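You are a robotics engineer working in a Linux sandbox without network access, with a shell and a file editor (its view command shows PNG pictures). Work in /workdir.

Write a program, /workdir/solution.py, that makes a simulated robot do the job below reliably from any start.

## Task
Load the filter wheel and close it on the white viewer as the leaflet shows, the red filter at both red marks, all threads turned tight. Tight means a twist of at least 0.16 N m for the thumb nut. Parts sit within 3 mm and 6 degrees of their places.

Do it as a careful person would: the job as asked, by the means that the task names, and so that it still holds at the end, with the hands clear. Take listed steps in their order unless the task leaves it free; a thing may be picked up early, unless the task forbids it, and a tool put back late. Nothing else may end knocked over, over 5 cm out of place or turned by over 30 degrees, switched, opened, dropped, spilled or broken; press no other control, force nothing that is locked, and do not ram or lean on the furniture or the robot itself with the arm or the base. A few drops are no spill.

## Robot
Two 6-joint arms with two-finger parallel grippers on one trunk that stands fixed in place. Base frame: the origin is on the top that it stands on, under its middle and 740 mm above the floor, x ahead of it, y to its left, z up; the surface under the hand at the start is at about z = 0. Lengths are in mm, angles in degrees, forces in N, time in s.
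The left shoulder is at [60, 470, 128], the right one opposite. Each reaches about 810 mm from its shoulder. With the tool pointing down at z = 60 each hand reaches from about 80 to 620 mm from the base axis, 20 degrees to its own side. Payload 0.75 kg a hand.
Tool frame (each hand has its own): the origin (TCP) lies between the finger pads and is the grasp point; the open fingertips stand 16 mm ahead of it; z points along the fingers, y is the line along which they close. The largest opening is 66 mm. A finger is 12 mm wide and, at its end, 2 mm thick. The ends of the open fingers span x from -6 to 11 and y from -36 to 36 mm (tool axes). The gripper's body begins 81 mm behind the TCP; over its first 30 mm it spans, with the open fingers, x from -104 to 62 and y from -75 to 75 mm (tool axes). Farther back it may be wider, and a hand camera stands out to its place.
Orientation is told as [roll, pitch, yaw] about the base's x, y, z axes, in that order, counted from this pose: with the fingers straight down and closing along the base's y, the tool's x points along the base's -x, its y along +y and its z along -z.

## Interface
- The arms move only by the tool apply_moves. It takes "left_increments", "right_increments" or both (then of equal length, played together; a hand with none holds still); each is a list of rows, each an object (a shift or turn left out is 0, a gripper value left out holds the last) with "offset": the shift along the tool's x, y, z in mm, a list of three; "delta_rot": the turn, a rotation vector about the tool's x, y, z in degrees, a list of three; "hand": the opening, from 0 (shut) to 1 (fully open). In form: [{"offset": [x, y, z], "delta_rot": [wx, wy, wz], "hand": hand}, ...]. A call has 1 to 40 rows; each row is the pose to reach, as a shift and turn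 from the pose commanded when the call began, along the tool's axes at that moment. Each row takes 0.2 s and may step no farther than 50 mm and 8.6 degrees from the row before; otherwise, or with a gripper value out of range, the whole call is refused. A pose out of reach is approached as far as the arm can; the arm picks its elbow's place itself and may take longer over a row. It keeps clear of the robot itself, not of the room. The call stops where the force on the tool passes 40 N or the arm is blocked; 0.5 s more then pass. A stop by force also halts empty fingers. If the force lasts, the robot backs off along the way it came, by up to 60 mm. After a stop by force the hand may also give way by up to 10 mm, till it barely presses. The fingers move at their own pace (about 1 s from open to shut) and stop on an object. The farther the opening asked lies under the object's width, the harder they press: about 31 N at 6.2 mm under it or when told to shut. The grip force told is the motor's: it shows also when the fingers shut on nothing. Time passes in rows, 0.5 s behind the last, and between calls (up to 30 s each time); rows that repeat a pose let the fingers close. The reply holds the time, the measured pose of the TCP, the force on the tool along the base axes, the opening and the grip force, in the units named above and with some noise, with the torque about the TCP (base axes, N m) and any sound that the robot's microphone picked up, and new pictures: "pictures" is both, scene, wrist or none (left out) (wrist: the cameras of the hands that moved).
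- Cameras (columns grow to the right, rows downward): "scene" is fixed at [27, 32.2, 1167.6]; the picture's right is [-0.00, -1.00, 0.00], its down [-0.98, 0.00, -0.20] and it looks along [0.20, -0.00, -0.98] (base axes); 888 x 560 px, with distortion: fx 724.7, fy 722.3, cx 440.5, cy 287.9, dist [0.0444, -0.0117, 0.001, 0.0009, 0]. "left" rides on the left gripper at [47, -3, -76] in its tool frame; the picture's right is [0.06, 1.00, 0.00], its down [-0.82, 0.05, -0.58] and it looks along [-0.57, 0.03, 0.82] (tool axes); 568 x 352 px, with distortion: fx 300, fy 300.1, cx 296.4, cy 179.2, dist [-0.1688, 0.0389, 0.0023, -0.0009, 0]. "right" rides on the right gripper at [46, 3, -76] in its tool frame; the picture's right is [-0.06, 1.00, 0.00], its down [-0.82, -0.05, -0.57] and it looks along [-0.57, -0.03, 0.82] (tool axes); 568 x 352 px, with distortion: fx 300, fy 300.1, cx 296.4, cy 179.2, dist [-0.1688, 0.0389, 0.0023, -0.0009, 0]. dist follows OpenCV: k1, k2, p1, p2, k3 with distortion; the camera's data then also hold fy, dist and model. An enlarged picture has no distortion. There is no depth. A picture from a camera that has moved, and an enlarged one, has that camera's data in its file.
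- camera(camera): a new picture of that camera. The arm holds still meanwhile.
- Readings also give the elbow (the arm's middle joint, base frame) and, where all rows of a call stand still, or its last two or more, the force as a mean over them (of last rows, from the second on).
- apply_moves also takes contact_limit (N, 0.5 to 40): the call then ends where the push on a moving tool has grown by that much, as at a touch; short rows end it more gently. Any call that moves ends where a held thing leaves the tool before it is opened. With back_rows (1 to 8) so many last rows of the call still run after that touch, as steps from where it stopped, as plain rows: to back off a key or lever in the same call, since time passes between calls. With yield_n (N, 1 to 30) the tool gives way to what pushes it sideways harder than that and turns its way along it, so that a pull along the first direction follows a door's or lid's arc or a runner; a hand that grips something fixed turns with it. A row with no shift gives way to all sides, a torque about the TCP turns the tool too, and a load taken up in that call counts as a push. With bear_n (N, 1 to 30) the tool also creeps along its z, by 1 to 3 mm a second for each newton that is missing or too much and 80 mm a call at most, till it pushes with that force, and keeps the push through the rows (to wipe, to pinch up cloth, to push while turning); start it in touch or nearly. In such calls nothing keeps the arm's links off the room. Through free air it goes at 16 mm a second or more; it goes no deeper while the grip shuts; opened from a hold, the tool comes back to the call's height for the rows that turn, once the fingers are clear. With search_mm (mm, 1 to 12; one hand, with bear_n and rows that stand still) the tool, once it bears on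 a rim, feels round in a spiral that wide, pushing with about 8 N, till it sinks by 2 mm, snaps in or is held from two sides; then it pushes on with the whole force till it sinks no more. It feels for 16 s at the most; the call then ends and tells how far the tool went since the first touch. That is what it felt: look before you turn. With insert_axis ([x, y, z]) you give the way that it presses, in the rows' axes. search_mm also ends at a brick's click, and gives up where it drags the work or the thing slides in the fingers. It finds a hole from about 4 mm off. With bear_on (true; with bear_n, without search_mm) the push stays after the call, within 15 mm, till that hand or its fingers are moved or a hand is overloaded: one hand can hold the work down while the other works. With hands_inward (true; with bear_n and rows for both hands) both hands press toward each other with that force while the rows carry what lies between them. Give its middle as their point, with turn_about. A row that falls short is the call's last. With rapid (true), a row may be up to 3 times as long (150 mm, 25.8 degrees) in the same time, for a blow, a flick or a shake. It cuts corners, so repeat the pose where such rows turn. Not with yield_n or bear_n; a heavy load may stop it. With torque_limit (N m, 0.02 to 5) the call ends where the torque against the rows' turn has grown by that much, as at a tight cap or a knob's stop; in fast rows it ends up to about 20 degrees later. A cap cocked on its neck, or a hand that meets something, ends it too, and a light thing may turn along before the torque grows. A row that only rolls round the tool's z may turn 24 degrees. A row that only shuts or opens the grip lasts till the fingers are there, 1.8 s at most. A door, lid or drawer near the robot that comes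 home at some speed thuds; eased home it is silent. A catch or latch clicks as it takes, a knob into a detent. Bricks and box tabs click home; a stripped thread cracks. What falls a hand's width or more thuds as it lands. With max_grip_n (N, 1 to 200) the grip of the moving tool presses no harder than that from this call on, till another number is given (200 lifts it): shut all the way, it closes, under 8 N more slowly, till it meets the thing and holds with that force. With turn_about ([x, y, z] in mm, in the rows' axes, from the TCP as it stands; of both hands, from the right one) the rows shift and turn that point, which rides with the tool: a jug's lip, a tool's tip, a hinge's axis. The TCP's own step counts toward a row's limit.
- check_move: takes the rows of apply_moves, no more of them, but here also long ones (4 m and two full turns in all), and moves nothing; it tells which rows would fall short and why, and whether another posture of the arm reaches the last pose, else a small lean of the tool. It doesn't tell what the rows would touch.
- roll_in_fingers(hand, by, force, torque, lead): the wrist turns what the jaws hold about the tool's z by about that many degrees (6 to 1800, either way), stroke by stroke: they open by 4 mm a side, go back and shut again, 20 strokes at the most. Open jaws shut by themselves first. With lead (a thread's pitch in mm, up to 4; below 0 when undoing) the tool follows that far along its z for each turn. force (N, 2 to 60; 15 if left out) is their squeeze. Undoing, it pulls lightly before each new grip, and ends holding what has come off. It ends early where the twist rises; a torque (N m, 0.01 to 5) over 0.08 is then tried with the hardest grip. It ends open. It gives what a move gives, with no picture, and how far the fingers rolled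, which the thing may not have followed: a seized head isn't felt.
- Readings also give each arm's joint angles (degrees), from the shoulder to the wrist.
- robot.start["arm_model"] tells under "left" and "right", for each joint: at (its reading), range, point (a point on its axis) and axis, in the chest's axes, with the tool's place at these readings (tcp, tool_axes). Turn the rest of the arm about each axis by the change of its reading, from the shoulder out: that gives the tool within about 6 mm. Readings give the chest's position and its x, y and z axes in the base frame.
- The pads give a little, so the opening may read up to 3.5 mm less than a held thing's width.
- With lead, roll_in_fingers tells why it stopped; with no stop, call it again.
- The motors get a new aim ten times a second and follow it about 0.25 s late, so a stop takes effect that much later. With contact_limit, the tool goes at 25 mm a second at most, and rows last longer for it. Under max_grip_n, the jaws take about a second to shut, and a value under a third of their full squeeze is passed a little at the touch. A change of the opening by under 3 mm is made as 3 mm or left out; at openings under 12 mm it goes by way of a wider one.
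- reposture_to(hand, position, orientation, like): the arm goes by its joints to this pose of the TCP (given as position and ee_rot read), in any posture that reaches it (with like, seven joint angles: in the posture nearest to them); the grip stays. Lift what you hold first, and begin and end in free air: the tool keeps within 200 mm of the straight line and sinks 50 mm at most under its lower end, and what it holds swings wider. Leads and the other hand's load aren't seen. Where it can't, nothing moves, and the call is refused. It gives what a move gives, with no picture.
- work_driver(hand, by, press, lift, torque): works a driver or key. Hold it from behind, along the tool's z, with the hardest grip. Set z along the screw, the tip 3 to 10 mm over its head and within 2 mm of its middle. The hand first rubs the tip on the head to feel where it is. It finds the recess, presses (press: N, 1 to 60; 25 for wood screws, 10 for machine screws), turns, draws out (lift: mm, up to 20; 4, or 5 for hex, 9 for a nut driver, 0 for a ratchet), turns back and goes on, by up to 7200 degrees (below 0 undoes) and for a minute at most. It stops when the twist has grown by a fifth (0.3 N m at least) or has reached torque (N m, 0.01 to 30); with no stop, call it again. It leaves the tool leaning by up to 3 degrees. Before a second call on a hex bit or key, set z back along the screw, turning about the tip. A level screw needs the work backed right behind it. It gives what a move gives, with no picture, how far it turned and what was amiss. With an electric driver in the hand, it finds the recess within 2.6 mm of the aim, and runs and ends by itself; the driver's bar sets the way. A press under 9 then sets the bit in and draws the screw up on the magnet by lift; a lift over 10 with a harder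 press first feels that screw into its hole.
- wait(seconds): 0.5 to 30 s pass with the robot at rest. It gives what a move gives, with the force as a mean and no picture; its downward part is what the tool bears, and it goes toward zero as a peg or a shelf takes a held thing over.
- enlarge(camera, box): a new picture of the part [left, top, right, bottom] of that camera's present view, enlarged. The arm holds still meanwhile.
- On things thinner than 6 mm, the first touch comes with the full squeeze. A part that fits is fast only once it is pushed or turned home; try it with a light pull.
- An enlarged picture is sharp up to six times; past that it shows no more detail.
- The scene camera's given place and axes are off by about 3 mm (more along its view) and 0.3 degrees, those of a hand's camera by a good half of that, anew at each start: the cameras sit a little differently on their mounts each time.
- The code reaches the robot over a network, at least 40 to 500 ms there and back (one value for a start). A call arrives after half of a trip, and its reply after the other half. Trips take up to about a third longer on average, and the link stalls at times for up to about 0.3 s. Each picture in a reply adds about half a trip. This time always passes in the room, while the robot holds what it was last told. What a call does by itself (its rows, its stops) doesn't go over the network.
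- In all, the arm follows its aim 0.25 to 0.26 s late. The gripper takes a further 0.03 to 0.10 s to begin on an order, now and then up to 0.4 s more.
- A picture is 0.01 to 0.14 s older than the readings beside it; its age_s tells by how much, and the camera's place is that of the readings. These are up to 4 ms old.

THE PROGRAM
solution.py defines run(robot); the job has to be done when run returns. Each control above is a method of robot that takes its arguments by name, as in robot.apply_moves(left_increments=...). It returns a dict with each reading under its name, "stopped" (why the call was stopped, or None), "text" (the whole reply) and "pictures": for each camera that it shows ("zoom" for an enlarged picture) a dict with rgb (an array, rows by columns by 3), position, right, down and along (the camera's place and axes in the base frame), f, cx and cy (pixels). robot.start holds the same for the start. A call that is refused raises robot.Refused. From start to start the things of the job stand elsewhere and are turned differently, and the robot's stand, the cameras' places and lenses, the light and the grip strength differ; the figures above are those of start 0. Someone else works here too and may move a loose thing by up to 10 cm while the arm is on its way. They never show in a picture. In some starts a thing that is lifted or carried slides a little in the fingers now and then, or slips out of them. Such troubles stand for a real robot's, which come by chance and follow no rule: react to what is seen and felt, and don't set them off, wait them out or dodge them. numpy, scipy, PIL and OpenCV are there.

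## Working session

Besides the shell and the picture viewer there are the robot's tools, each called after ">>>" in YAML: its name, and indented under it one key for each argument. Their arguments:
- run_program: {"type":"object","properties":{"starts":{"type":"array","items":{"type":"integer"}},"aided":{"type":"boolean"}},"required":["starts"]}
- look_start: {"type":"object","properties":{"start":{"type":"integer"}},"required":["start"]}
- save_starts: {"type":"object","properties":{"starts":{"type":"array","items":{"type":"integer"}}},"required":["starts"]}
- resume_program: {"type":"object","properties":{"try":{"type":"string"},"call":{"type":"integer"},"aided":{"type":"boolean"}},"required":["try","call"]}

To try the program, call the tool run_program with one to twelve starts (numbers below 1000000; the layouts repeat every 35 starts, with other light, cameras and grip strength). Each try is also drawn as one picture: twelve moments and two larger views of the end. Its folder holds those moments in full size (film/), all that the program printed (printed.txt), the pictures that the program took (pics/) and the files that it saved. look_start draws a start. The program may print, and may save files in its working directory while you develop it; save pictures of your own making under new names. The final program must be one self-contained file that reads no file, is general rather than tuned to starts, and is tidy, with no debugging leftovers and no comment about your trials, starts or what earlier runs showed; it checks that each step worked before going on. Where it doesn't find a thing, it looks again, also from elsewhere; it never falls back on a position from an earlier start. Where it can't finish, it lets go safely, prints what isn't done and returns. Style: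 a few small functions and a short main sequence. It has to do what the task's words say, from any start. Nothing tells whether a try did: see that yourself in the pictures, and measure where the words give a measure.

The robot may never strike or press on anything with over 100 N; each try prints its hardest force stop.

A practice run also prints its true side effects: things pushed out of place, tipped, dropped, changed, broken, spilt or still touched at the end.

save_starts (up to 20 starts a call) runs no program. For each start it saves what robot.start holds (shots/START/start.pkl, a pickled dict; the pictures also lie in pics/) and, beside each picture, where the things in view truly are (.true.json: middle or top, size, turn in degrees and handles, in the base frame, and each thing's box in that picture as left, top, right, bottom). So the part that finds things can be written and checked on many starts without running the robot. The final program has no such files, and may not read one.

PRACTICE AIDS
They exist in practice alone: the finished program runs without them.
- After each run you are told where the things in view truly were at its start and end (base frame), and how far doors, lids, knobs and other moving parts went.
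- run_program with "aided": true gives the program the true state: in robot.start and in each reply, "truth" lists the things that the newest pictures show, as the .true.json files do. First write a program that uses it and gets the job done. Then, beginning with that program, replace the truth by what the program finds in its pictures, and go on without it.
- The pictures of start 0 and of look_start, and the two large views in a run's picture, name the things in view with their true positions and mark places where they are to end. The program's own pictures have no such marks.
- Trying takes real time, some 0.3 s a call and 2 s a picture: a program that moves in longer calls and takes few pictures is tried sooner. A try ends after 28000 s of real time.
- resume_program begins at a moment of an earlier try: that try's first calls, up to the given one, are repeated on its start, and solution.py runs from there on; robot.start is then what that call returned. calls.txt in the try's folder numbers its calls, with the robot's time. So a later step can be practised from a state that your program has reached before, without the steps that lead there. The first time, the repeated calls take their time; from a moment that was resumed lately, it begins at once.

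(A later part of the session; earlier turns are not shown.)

>>> run_program:
  starts: [180,181,182,183,184,185,186,187,188,189,190,191]

```text
start 180: the program ran to its end; ended at 756 s after 425 calls; force stops 0; side effects: none; picture: runs/049_start180/film.png
truly, at the start (base frame, mm): filter viewer middle [276.0, -7.0, 44.0], turned -7.0 degrees; filter wheel middle [241.0, 248.0, 15.0], turned 124.0 degrees; red filter middle [108.0, -338.0, 8.0], turned -107.0 degrees; yellow filter middle [209.0, 429.0, 8.0], turned 156.0 degrees; blue filter middle [475.0, 307.0, 8.0], turned -99.0 degrees; orange filter middle [343.0, -448.0, 8.0], turned -42.0 degrees; green filter middle [120.0, -173.0, 8.0], turned 112.0 degrees; purple filter middle [23.0, -112.0, 8.0], turned -59.0 degrees; wheel cover middle [313.0, -249.0, 8.0], turned -153.0 degrees; thumb nut middle [405.0, 244.0, 9.0], turned -2.0 degrees; leaflet middle [564.0, 0.0, 133.0], turned -90.0 degrees
truly, at the end (base frame, mm): filter viewer middle [276.0, -7.0, 44.0], turned -7.0 degrees; filter wheel middle [276.0, -7.0, 57.0], turned -8.0 degrees; red filter middle [269.0, -58.0, 53.0], turned -90.0 degrees; yellow filter middle [317.0, -38.0, 53.0], turned -58.0 degrees; blue filter middle [324.0, 13.0, 53.0], turned -108.0 degrees; orange filter middle [284.0, 45.0, 53.0], turned 67.0 degrees; green filter middle [236.0, 25.0, 53.0], turned 72.0 degrees; purple filter middle [228.0, -26.0, 53.0], turned 61.0 degrees; wheel cover middle [277.0, -7.0, 68.0], turned -128.0 degrees; thumb nut middle [276.0, -7.0, 86.0], turned -24.0 degrees; light switch rocker middle [686.0, 650.0, 403.0], turned to 7.0 degrees (shut -7.0, open 7.0)
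truly, parts that move: light switch rocker turns from -7 (shut) to 7 (open) degrees: 7 at the start, 7 to 7 on the way, 7 at the end

start 181: the program ran to its end; ended at 565 s after 376 calls; force stops 0; side effects: none; picture: runs/049_start181/film.png
truly, at the start (base frame, mm): filter viewer middle [345.0, -47.0, 44.0], turned -78.0 degrees; filter wheel middle [297.0, 240.0, 15.0], turned -169.0 degrees; red filter middle [172.0, -337.0, 8.0], turned 153.0 degrees; yellow filter middle [398.0, 463.0, 8.0], turned 127.0 degrees; blue filter middle [484.0, 368.0, 8.0], turned 15.0 degrees; orange filter middle [264.0, -352.0, 8.0], turned 99.0 degrees; green filter middle [140.0, -125.0, 8.0], turned -111.0 degrees; purple filter middle [191.0, -231.0, 8.0], turned -103.0 degrees; wheel cover middle [435.0, -279.0, 8.0], turned 18.0 degrees; thumb nut middle [235.0, 106.0, 9.0], turned 84.0 degrees; leaflet middle [589.0, 90.0, 133.0], turned -92.0 degrees
truly, at the end (base frame, mm): filter viewer middle [345.0, -47.0, 44.0], turned -78.0 degrees; filter wheel middle [345.0, -46.0, 57.0], turned -79.0 degrees; red filter middle [294.0, -56.0, 53.0], turned 111.0 degrees; yellow filter middle [328.0, -96.0, 53.0], turned 56.0 degrees; blue filter middle [379.0, -85.0, 53.0], turned 37.0 degrees; orange filter middle [395.0, -36.0, 53.0], turned 105.0 degrees; green filter middle [361.0, 3.0, 53.0], turned 163.0 degrees; purple filter middle [311.0, -7.0, 53.0], turned -91.0 degrees; wheel cover middle [345.0, -46.0, 68.0], turned 42.0 degrees; thumb nut middle [345.0, -47.0, 86.0], turned 51.0 degrees

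start 182: the program ran to its end; ended at 693 s after 515 calls; force stops 0; side effects: none; picture: runs/049_start182/film.png
truly, at the start (base frame, mm): filter viewer middle [367.0, 44.0, 44.0], turned -89.0 degrees; filter wheel middle [335.0, 231.0, 15.0], turned -90.0 degrees; red filter middle [189.0, -381.0, 8.0], turned 44.0 degrees; yellow filter middle [225.0, 392.0, 8.0], turned -159.0 degrees; blue filter middle [335.0, 408.0, 8.0], turned 124.0 degrees; orange filter middle [266.0, -389.0, 8.0], turned 46.0 degrees; green filter middle [186.0, 8.0, 8.0], turned -8.0 degrees; purple filter middle [173.0, -273.0, 8.0], turned -138.0 degrees; wheel cover middle [362.0, -202.0, 8.0], turned -115.0 degrees; thumb nut middle [468.0, 187.0, 9.0], turned -60.0 degrees; leaflet middle [610.0, 59.0, 133.0], turned -90.0 degrees
truly, at the end (base frame, mm): filter viewer middle [361.0, 50.0, 44.0], turned -90.0 degrees; filter wheel middle [361.0, 50.0, 57.0], turned -91.0 degrees; red filter middle [309.0, 51.0, 53.0], turned -129.0 degrees; yellow filter middle [334.0, 6.0, 53.0], turned -117.0 degrees; blue filter middle [386.0, 5.0, 53.0], turned 85.0 degrees; orange filter middle [413.0, 49.0, 53.0], turned 168.0 degrees; green filter middle [388.0, 95.0, 53.0], turned 144.0 degrees; purple filter middle [336.0, 96.0, 53.0], turned 148.0 degrees; wheel cover middle [361.0, 50.0, 68.0], turned -90.0 degrees; thumb nut middle [361.0, 50.0, 86.0], turned -70.0 degrees; aperture ring middle [270.0, -880.0, 9.0], turned -90.0 degrees; large lens cell middle [390.0, -860.0, 10.0], turned -90.0 degrees

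start 183: the program ran to its end; ended at 714 s after 389 calls; force stops 0; side effects: none; picture: runs/049_start183/film.png
truly, at the start (base frame, mm): filter viewer middle [319.0, -42.0, 44.0], turned 81.0 degrees; filter wheel middle [319.0, 205.0, 15.0], turned -76.0 degrees; red filter middle [173.0, -375.0, 8.0], turned 87.0 degrees; yellow filter middle [178.0, 376.0, 8.0], turned -114.0 degrees; blue filter middle [294.0, 415.0, 8.0], turned -2.0 degrees; orange filter middle [366.0, -457.0, 8.0], turned -48.0 degrees; green filter middle [135.0, -199.0, 8.0], turned 105.0 degrees; purple filter middle [166.0, -302.0, 8.0], turned -83.0 degrees; wheel cover middle [365.0, -268.0, 8.0], turned 28.0 degrees; thumb nut middle [155.0, 147.0, 9.0], turned 62.0 degrees; leaflet middle [584.0, 66.0, 133.0], turned -91.0 degrees
truly, at the end (base frame, mm): filter viewer middle [319.0, -42.0, 44.0], turned 81.0 degrees; filter wheel middle [319.0, -41.0, 57.0], turned 82.0 degrees; red filter middle [371.0, -49.0, 53.0], turned -161.0 degrees; yellow filter middle [351.0, 0.0, 53.0], turned -79.0 degrees; blue filter middle [300.0, 7.0, 53.0], turned -60.0 degrees; orange filter middle [268.0, -34.0, 53.0], turned -32.0 degrees; green filter middle [288.0, -83.0, 53.0], turned 37.0 degrees; purple filter middle [339.0, -89.0, 53.0], turned -81.0 degrees; wheel cover middle [320.0, -41.0, 68.0], turned 82.0 degrees; thumb nut middle [319.0, -42.0, 86.0], turned 2.0 degrees

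start 184: the program ran to its end; ended at 598 s after 373 calls; force stops 0; side effects: none; picture: runs/049_start184/film.png
truly, at the start (base frame, mm): filter viewer middle [252.0, 45.0, 44.0], turned 160.0 degrees; filter wheel middle [223.0, 312.0, 15.0], turned -61.0 degrees; red filter middle [104.0, -273.0, 8.0], turned -2.0 degrees; yellow filter middle [248.0, 472.0, 8.0], turned 1.0 degrees; blue filter middle [472.0, 411.0, 8.0], turned 168.0 degrees; orange filter middle [239.0, -287.0, 8.0], turned -67.0 degrees; green filter middle [332.0, -136.0, 8.0], turned 120.0 degrees; purple filter middle [260.0, -195.0, 8.0], turned -61.0 degrees; wheel cover middle [457.0, -330.0, 8.0], turned 178.0 degrees; thumb nut middle [447.0, 92.0, 9.0], turned -145.0 degrees; leaflet middle [610.0, 34.0, 133.0], turned -90.0 degrees
truly, at the end (base frame, mm): filter viewer middle [235.0, -21.0, 44.0], turned 160.0 degrees; filter wheel middle [235.0, -21.0, 57.0], turned 161.0 degrees; red filter middle [252.0, 28.0, 53.0], turned -89.0 degrees; yellow filter middle [201.0, 19.0, 53.0], turned -72.0 degrees; blue filter middle [184.0, -30.0, 53.0], turned 26.0 degrees; orange filter middle [218.0, -70.0, 53.0], turned -48.0 degrees; green filter middle [269.0, -60.0, 53.0], turned -154.0 degrees; purple filter middle [286.0, -11.0, 53.0], turned -70.0 degrees; wheel cover middle [235.0, -21.0, 68.0], turned -79.0 degrees; thumb nut middle [235.0, -21.0, 86.0], turned 172.0 degrees; large lens cell middle [390.0, -860.0, 10.0], turned -90.0 degrees; aperture ring middle [270.0, -880.0, 9.0], turned -90.0 degrees

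start 185: the program ran to its end; ended at 633 s after 419 calls; force stops 0; side effects: none; picture: runs/049_start185/film.png
truly, at the start (base frame, mm): filter viewer middle [378.0, 31.0, 44.0], turned -178.0 degrees; filter wheel middle [331.0, 243.0, 15.0], turned -17.0 degrees; red filter middle [181.0, -311.0, 8.0], turned -70.0 degrees; yellow filter middle [303.0, 387.0, 8.0], turned 63.0 degrees; blue filter middle [410.0, 463.0, 8.0], turned -100.0 degrees; orange filter middle [230.0, -382.0, 8.0], turned 125.0 degrees; green filter middle [194.0, -100.0, 8.0], turned -56.0 degrees; purple filter middle [250.0, -213.0, 8.0], turned 95.0 degrees; wheel cover middle [409.0, -205.0, 8.0], turned -75.0 degrees; thumb nut middle [137.0, 211.0, 9.0], turned 14.0 degrees; leaflet middle [614.0, 50.0, 133.0], turned -90.0 degrees
truly, at the end (base frame, mm): filter viewer middle [378.0, 31.0, 44.0], turned -178.0 degrees; filter wheel middle [378.0, 31.0, 57.0], turned -178.0 degrees; red filter middle [376.0, 83.0, 53.0], turned -172.0 degrees; yellow filter middle [332.0, 55.0, 53.0], turned -38.0 degrees; blue filter middle [334.0, 3.0, 53.0], turned -125.0 degrees; orange filter middle [380.0, -21.0, 53.0], turned -176.0 degrees; green filter middle [424.0, 6.0, 53.0], turned -147.0 degrees; purple filter middle [422.0, 58.0, 53.0], turned 107.0 degrees; wheel cover middle [378.0, 31.0, 68.0], turned -58.0 degrees; thumb nut middle [378.0, 31.0, 86.0], turned 44.0 degrees; large lens cell middle [390.0, -860.0, 10.0], turned -90.0 degrees

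start 186: the program ran to its end; ended at 540 s after 382 calls; force stops 0; side effects: none; picture: runs/049_start186/film.png
truly, at the start (base frame, mm): filter viewer middle [307.0, -29.0, 44.0], turned -103.0 degrees; filter wheel middle [386.0, 197.0, 15.0], turned 166.0 degrees; red filter middle [231.0, -461.0, 8.0], turned 61.0 degrees; yellow filter middle [156.0, 204.0, 8.0], turned -85.0 degrees; blue filter middle [180.0, 371.0, 8.0], turned -114.0 degrees; orange filter middle [323.0, -476.0, 8.0], turned 4.0 degrees; green filter middle [316.0, -179.0, 8.0], turned 127.0 degrees; purple filter middle [70.0, -212.0, 8.0], turned -30.0 degrees; wheel cover middle [394.0, -320.0, 8.0], turned -175.0 degrees; thumb nut middle [464.0, -178.0, 9.0], turned 144.0 degrees; leaflet middle [614.0, -50.0, 133.0], turned -90.0 degrees
truly, at the end (base frame, mm): filter viewer middle [307.0, -29.0, 44.0], turned -103.0 degrees; filter wheel middle [308.0, -29.0, 57.0], turned -103.0 degrees; red filter middle [257.0, -17.0, 53.0], turned 173.0 degrees; yellow filter middle [272.0, -67.0, 53.0], turned -82.0 degrees; blue filter middle [323.0, -79.0, 53.0], turned -12.0 degrees; orange filter middle [358.0, -41.0, 53.0], turned -8.0 degrees; green filter middle [343.0, 9.0, 53.0], turned 110.0 degrees; purple filter middle [292.0, 21.0, 53.0], turned -118.0 degrees; wheel cover middle [307.0, -29.0, 68.0], turned -163.0 degrees; thumb nut middle [307.0, -29.0, 86.0], turned 169.0 degrees

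start 187: the program ran to its end; ended at 718 s after 449 calls; force stops 0; side effects: none; picture: runs/049_start187/film.png
truly, at the start (base frame, mm): filter viewer middle [375.0, 38.0, 44.0], turned -84.0 degrees; filter wheel middle [239.0, 294.0, 15.0], turned -55.0 degrees; red filter middle [179.0, -388.0, 8.0], turned 28.0 degrees; yellow filter middle [216.0, 462.0, 8.0], turned 60.0 degrees; blue filter middle [328.0, 448.0, 8.0], turned -104.0 degrees; orange filter middle [428.0, -411.0, 8.0], turned 28.0 degrees; green filter middle [140.0, 28.0, 8.0], turned -145.0 degrees; purple filter middle [208.0, -84.0, 8.0], turned 46.0 degrees; wheel cover middle [391.0, -203.0, 8.0], turned 175.0 degrees; thumb nut middle [417.0, 305.0, 9.0], turned -133.0 degrees; leaflet middle [614.0, 51.0, 133.0], turned -90.0 degrees
truly, at the end (base frame, mm): filter viewer middle [375.0, 38.0, 44.0], turned -84.0 degrees; filter wheel middle [375.0, 38.0, 57.0], turned -84.0 degrees; red filter middle [324.0, 32.0, 53.0], turned 26.0 degrees; yellow filter middle [354.0, -10.0, 53.0], turned 146.0 degrees; blue filter middle [405.0, -4.0, 53.0], turned -153.0 degrees; orange filter middle [427.0, 43.0, 53.0], turned 71.0 degrees; green filter middle [396.0, 85.0, 53.0], turned -35.0 degrees; purple filter middle [344.0, 79.0, 53.0], turned 65.0 degrees; wheel cover middle [375.0, 37.0, 68.0], turned -144.0 degrees; thumb nut middle [375.0, 38.0, 86.0], turned -163.0 degrees; aperture ring middle [270.0, -880.0, 9.0], turned -90.0 degrees; large lens cell middle [390.0, -860.0, 10.0], turned -90.0 degrees

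start 188: the program ran to its end; ended at 645 s after 404 calls; force stops 0; side effects: none; picture: runs/049_start188/film.png
truly, at the start (base frame, mm): filter viewer middle [343.0, 29.0, 44.0], turned 10.0 degrees; filter wheel middle [248.0, 236.0, 15.0], turned 81.0 degrees; red filter middle [193.0, -385.0, 8.0], turned -118.0 degrees; yellow filter middle [420.0, 327.0, 8.0], turned -99.0 degrees; blue filter middle [393.0, 499.0, 8.0], turned -69.0 degrees; orange filter middle [462.0, -330.0, 8.0], turned -105.0 degrees; green filter middle [102.0, 42.0, 8.0], turned 120.0 degrees; purple filter middle [140.0, -166.0, 8.0], turned 45.0 degrees; wheel cover middle [325.0, -201.0, 8.0], turned -87.0 degrees; thumb nut middle [183.0, 74.0, 9.0], turned 126.0 degrees; leaflet middle [614.0, 50.0, 133.0], turned -90.0 degrees
truly, at the end (base frame, mm): filter viewer middle [398.0, 52.0, 44.0], turned 10.0 degrees; filter wheel middle [398.0, 52.0, 57.0], turned 11.0 degrees; red filter middle [408.0, 1.0, 53.0], turned 98.0 degrees; yellow filter middle [447.0, 35.0, 53.0], turned -133.0 degrees; blue filter middle [438.0, 86.0, 53.0], turned -158.0 degrees; orange filter middle [389.0, 104.0, 53.0], turned -57.0 degrees; green filter middle [350.0, 70.0, 53.0], turned -48.0 degrees; purple filter middle [359.0, 19.0, 53.0], turned -5.0 degrees; wheel cover middle [398.0, 52.0, 68.0], turned -49.0 degrees; thumb nut middle [398.0, 52.0, 86.0], turned 143.0 degrees; aperture ring middle [270.0, -880.0, 9.0], turned -90.0 degrees; large lens cell middle [390.0, -860.0, 10.0], turned -90.0 degrees

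start 189: the program ran to its end; ended at 756 s after 461 calls; force stops 0; side effects: none; picture: runs/049_start189/film.png
truly, at the start (base frame, mm): filter viewer middle [299.0, -8.0, 44.0], turned 69.0 degrees; filter wheel middle [285.0, 261.0, 15.0], turned 174.0 degrees; red filter middle [256.0, -554.0, 8.0], turned -47.0 degrees; yellow filter middle [100.0, 317.0, 8.0], turned -11.0 degrees; blue filter middle [265.0, 457.0, 8.0], turned 99.0 degrees; orange filter middle [411.0, -464.0, 8.0], turned 92.0 degrees; green filter middle [275.0, -176.0, 8.0], turned 123.0 degrees; purple filter middle [168.0, -223.0, 8.0], turned 0.0 degrees; wheel cover middle [399.0, -273.0, 8.0], turned -2.0 degrees; thumb nut middle [565.0, 258.0, 9.0], turned -9.0 degrees; leaflet middle [614.0, -50.0, 133.0], turned -90.0 degrees
truly, at the end (base frame, mm): filter viewer middle [298.0, -8.0, 44.0], turned 69.0 degrees; filter wheel middle [298.0, -8.0, 57.0], turned 68.0 degrees; red filter middle [346.0, -28.0, 53.0], turned -17.0 degrees; yellow filter middle [339.0, 23.0, 53.0], turned -2.0 degrees; blue filter middle [291.0, 43.0, 53.0], turned 41.0 degrees; orange filter middle [250.0, 12.0, 53.0], turned 95.0 degrees; green filter middle [257.0, -40.0, 53.0], turned 143.0 degrees; purple filter middle [305.0, -60.0, 53.0], turned -20.0 degrees; wheel cover middle [298.0, -8.0, 68.0], turned 8.0 degrees; thumb nut middle [298.0, -8.0, 86.0], turned -124.0 degrees

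start 190: the program ran to its end; ended at 731 s after 456 calls; force stops 1, the hardest at 40 N; side effects: none; picture: runs/049_start190/film.png
truly, at the start (base frame, mm): filter viewer middle [355.0, 3.0, 44.0], turned -117.0 degrees; filter wheel middle [337.0, 274.0, 15.0], turned 168.0 degrees; red filter middle [226.0, -423.0, 8.0], turned 44.0 degrees; yellow filter middle [199.0, 488.0, 8.0], turned -75.0 degrees; blue filter middle [528.0, 498.0, 8.0], turned -104.0 degrees; orange filter middle [236.0, -357.0, 8.0], turned -82.0 degrees; green filter middle [169.0, -173.0, 8.0], turned 140.0 degrees; purple filter middle [172.0, -260.0, 8.0], turned -176.0 degrees; wheel cover middle [377.0, -280.0, 8.0], turned -176.0 degrees; thumb nut middle [95.0, 211.0, 9.0], turned -136.0 degrees; leaflet middle [614.0, 0.0, 133.0], turned -90.0 degrees
truly, at the end (base frame, mm): filter viewer middle [355.0, 3.0, 44.0], turned -117.0 degrees; filter wheel middle [356.0, 3.0, 57.0], turned -116.0 degrees; red filter middle [309.0, 26.0, 53.0], turned 132.0 degrees; yellow filter middle [313.0, -26.0, 53.0], turned -37.0 degrees; blue filter middle [359.0, -49.0, 53.0], turned -173.0 degrees; orange filter middle [402.0, -19.0, 53.0], turned -87.0 degrees; green filter middle [398.0, 32.0, 53.0], turned 95.0 degrees; purple filter middle [352.0, 55.0, 53.0], turned -171.0 degrees; wheel cover middle [356.0, 3.0, 68.0], turned -175.0 degrees; thumb nut middle [355.0, 3.0, 86.0], turned -65.0 degrees

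start 191: the program ran to its end; ended at 855 s after 448 calls; force stops 0; side effects: none; picture: runs/049_start191/film.png
truly, at the start (base frame, mm): filter viewer middle [328.0, 82.0, 44.0], turned -85.0 degrees; filter wheel middle [225.0, 300.0, 15.0], turned -76.0 degrees; red filter middle [306.0, -364.0, 8.0], turned -80.0 degrees; yellow filter middle [209.0, 468.0, 8.0], turned -114.0 degrees; blue filter middle [497.0, 427.0, 8.0], turned 62.0 degrees; orange filter middle [493.0, -362.0, 8.0], turned 65.0 degrees; green filter middle [205.0, -86.0, 8.0], turned -114.0 degrees; purple filter middle [215.0, -307.0, 8.0], turned 145.0 degrees; wheel cover middle [364.0, -139.0, 8.0], turned 88.0 degrees; thumb nut middle [479.0, 307.0, 9.0], turned 154.0 degrees; leaflet middle [615.0, 12.0, 133.0], turned -90.0 degrees
truly, at the end (base frame, mm): filter viewer middle [328.0, 82.0, 44.0], turned -85.0 degrees; filter wheel middle [328.0, 82.0, 57.0], turned -85.0 degrees; red filter middle [277.0, 77.0, 53.0], turned -32.0 degrees; yellow filter middle [306.0, 34.0, 53.0], turned 163.0 degrees; blue filter middle [358.0, 40.0, 53.0], turned 12.0 degrees; orange filter middle [380.0, 87.0, 53.0], turned 97.0 degrees; green filter middle [350.0, 130.0, 53.0], turned -43.0 degrees; purple filter middle [298.0, 124.0, 53.0], turned 80.0 degrees; wheel cover middle [367.0, -141.0, 8.0], turned 88.0 degrees; thumb nut middle [417.0, 420.0, 9.0], turned 161.0 degrees; large lens cell middle [390.0, -860.0, 10.0], turned -90.0 degrees
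truly, parts that move: light switch rocker turns from -7 (shut) to 7 (open) degrees: 7 at the start, 7 to 7 on the way, 7 at the end
Stopped, as not found: viewer. Not done: the thumb nut tight
```

```bash
cd /workdir; ls runs/049_start191 runs/049_start191/pics | head -n 20; ls runs/049_start191/pics | wc -l; wc -l runs/049_start191/calls.txt; sed -n 225,330p runs/049_start191/calls.txt | cut -c1-130
```

```text
runs/049_start191:
calls.txt
film
film.png
pics
printed.txt
solution.py

runs/049_start191/pics:
000_left.json
000_left.png
000_right.json
000_right.png
000_scene.json
000_scene.png
003_scene.json
003_scene.png
004_zoom.json
004_zoom.png
006_zoom.json
482
448 runs/049_start191/calls.txt
225 393.1 s apply_moves
226 393.5 s camera
227 395.2 s apply_moves
228 395.6 s camera
229 397.4 s apply_moves
230 398.6 s apply_moves
231 399.6 s apply_moves
232 400.0 s camera
233 401.9 s apply_moves
234 404.2 s apply_moves
235 406.9 s apply_moves
236 407.4 s camera
237 414.9 s apply_moves
238 420.0 s apply_moves
239 420.4 s camera
240 421.7 s check_move
241 423.5 s apply_moves
242 423.8 s camera
243 426.0 s apply_moves
244 426.4 s camera
245 428.6 s apply_moves
246 429.0 s camera
247 431.3 s apply_moves
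248 431.6 s camera
249 433.8 s apply_moves
250 434.2 s camera
251 436.1 s apply_moves
252 437.6 s apply_moves
253 440.1 s apply_moves
254 440.5 s camera
255 446.7 s apply_moves
256 451.0 s apply_moves
257 451.4 s camera
258 452.3 s check_move
259 454.4 s apply_moves
260 454.8 s camera
261 456.4 s apply_moves
262 456.9 s camera
263 459.3 s apply_moves
264 460.7 s apply_moves
265 461.1 s camera
266 464.1 s apply_moves
267 466.3 s apply_moves
268 471.6 s apply_moves
269 472.0 s camera
270 478.3 s apply_moves
271 485.0 s apply_moves
272 485.4 s camera
273 487.0 s check_move
274 491.7 s apply_moves
275 492.1 s camera
276 494.4 s apply_moves
277 494.9 s camera
278 497.6 s apply_moves
279 503.6 s apply_moves
280 505.8 s apply_moves
281 508.5 s apply_moves
282 508.9 s camera
283 509.7 s check_move
284 511.6 s apply_moves
285 512.0 s camera
286 513.7 s apply_moves
287 514.0 s camera
288 515.5 s apply_moves
289 517.1 s apply_moves
290 518.6 s apply_moves
291 519.0 s camera
292 521.6 s apply_moves
293 524.4 s apply_moves
294 524.8 s camera
295 532.0 s apply_moves
296 532.4 s camera
297 535.6 s enlarge
298 537.6 s enlarge
299 540.0 s enlarge
300 542.3 s enlarge
301 544.6 s enlarge
302 547.0 s enlarge
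303 549.0 s camera
304 550.0 s camera
305 553.0 s apply_moves
306 553.5 s camera
307 554.5 s camera
308 558.6 s apply_moves
309 559.0 s camera
310 562.3 s enlarge
311 564.5 s enlarge
312 566.7 s enlarge
313 568.9 s enlarge
314 571.1 s enlarge
315 573.6 s enlarge
316 576.0 s camera
317 577.4 s camera
318 580.4 s apply_moves
319 580.8 s camera
320 581.7 s camera
321 586.2 s apply_moves
322 586.6 s camera
323 589.9 s enlarge
324 591.8 s enlarge
325 594.0 s enlarge
326 596.3 s enlarge
327 598.5 s enlarge
328 601.1 s enlarge
329 603.6 s camera
330 605.0 s camera
```

View /workdir/runs/049_start191/film.png

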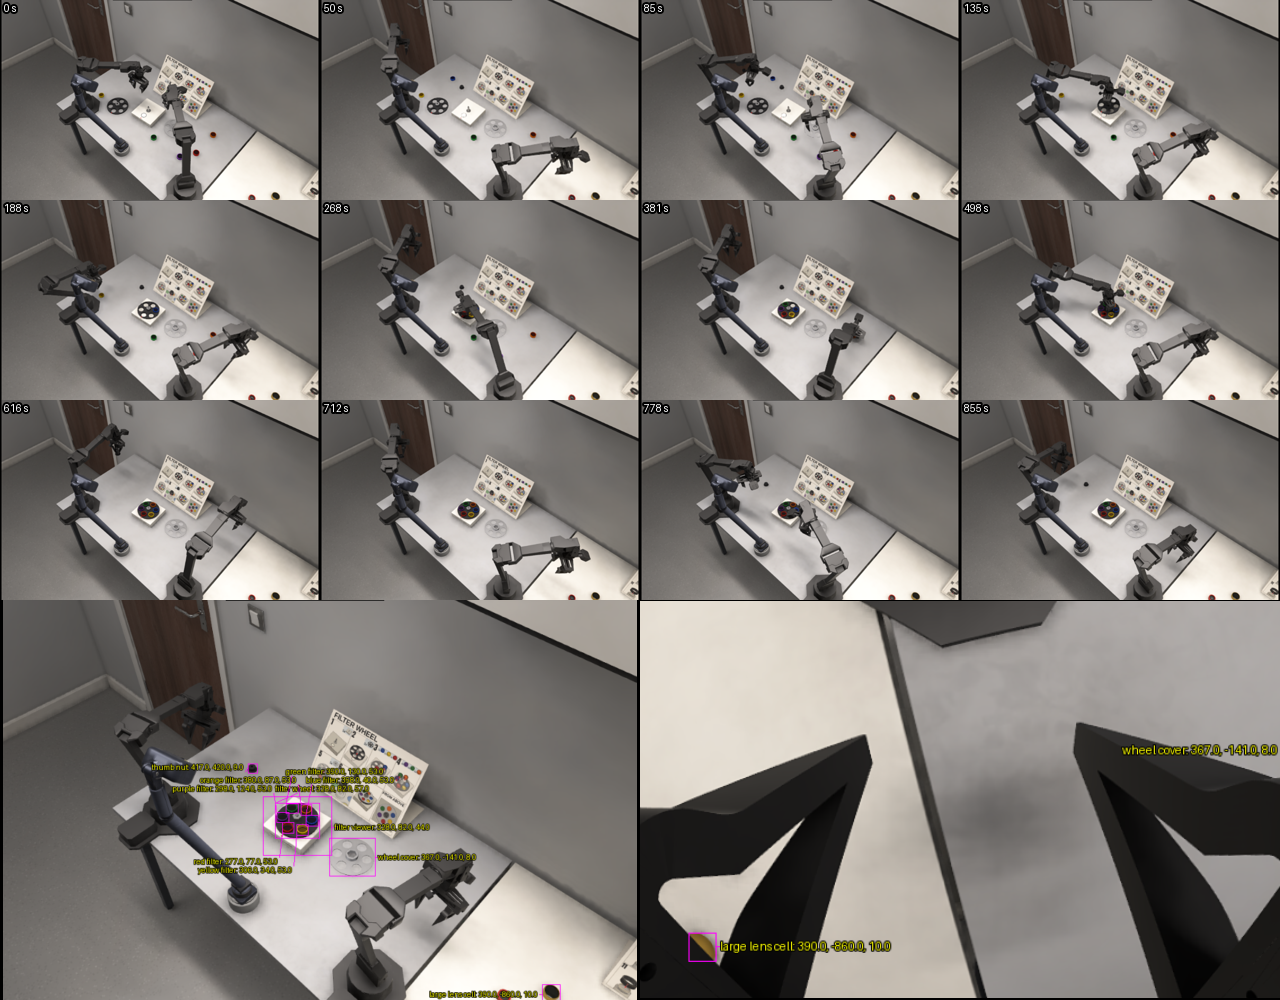

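```bash
cd /workdir && ls runs/049_start191/pics/*.png | xargs -n1 basename | sed 's/.png//' | paste -sd' ' | cut -c1-1800; cat runs/049_start191/pics/239_*.json | head -c 900; sed -n 200,226p runs/049_start191/calls.txt | paste -sd'|'
```

```text
000_left 000_right 000_scene 003_scene 004_zoom 006_zoom 008_zoom 010_zoom 011_zoom 013_zoom 014_left 016_right 018_left 019_right 022_scene 023_zoom 024_zoom 026_zoom 027_zoom 028_zoom 030_zoom 031_left 032_right 037_left 039_left 042_left 046_left 048_left 052_left 056_left 058_left 063_left 068_left 074_left 081_left 083_left 085_left 090_left 093_left 096_left 098_left 102_left 105_left 108_left 110_left 112_left 117_left 119_left 123_left 126_left 129_left 133_left 135_left 138_left 141_left 145_left 149_right 152_right 155_right 159_right 162_right 164_right 167_right 171_right 176_right 178_right 181_right 185_right 187_right 191_right 193_right 196_right 199_right 202_right 204_right 208_right 210_right 214_right 218_left 221_left 223_left 226_left 230_left 232_left 234_left 238_left 240_left 245_left 248_right 251_right 253_right 257_right 260_right 262_right 264_right 268_right 273_right 276_left 280_left 282_left 284_left 286_left 288_left 292_left 296_right 299_right 301_right 304_right 309_scene 312_left 315_left 317_left 323_left 326_left 328_left 332_left 336_left 338_scene 339_zoom 340_zoom 341_zoom 342_zoom 343_zoom 344_zoom 345_left 346_right 348_left 349_right 351_scene 352_zoom 353_zoom 354_zoom 355_zoom 356_zoom 357_zoom 358_left 359_right 361_left 362_right 364_scene 365_zoom 366_zoom 367_zoom 368_zoom 369_zoom 370_zoom 371_left 372_right 374_left 375_right 377_scene 379_left 381_scene 382_zoom 383_zoom 384_zoom 385_zoom 386_zoom 387_zoom 388_left 389_right 391_left 392_right 394_scene 395_zoom 396_zoom 397_zoom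 398_zoom 399_zoom 400_zoom 401_left 402_right 404_left 405_right 407_scene 408_zoom 409_zoom 410_zoom 411_zoom 412_zoom 413_zoom 414_left 415_right 417_left 418_right 420_scene 421_zoom 422_zoom 423_zoom 424_zoom 425_zoom 426_zoom 427_left 
200 352.0 s camera|201 353.9 s apply_moves|202 355.1 s apply_moves|203 356.1 s apply_moves|204 356.5 s camera|205 358.6 s apply_moves|206 358.9 s camera|207 360.7 s apply_moves|208 362.2 s apply_moves|209 364.7 s apply_moves|210 365.0 s camera|211 370.6 s apply_moves|212 373.7 s apply_moves|213 374.1 s camera|214 374.9 s check_move|215 377.0 s apply_moves|216 377.4 s camera|217 379.0 s apply_moves|218 379.4 s camera|219 381.4 s apply_moves|220 382.9 s apply_moves|221 383.3 s camera|222 385.8 s apply_moves|223 390.0 s apply_moves|224 390.4 s camera|225 393.1 s apply_moves|226 393.5 s cameracat: 'runs/049_start191/pics/239_*.json': No such file or directory
```

```bash
cd /workdir && ls && cmp solution.py wip/final_049.py && wc -l src/*.py && ls runs/049_start191 && cat runs/049_start191/printed.txt | tail -20
```

```text
__pycache__
build.sh
dev
pics
runs
shots
solution.py
src
start0
tmp
wip
   65 src/a_geom.py
  109 src/b_shapes.py
   99 src/c_belief.py
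  130 src/d_arm.py
  169 src/e_view.py
  173 src/f_world.py
  142 src/g_plan.py
  151 src/h_job.py
  446 src/i_steps.py
  104 src/z_debug.py
 1588 total
calls.txt
film
film.png
pics
printed.txt
solution.py
Stopped, as not found: viewer. Not done: the thumb nut tight
```

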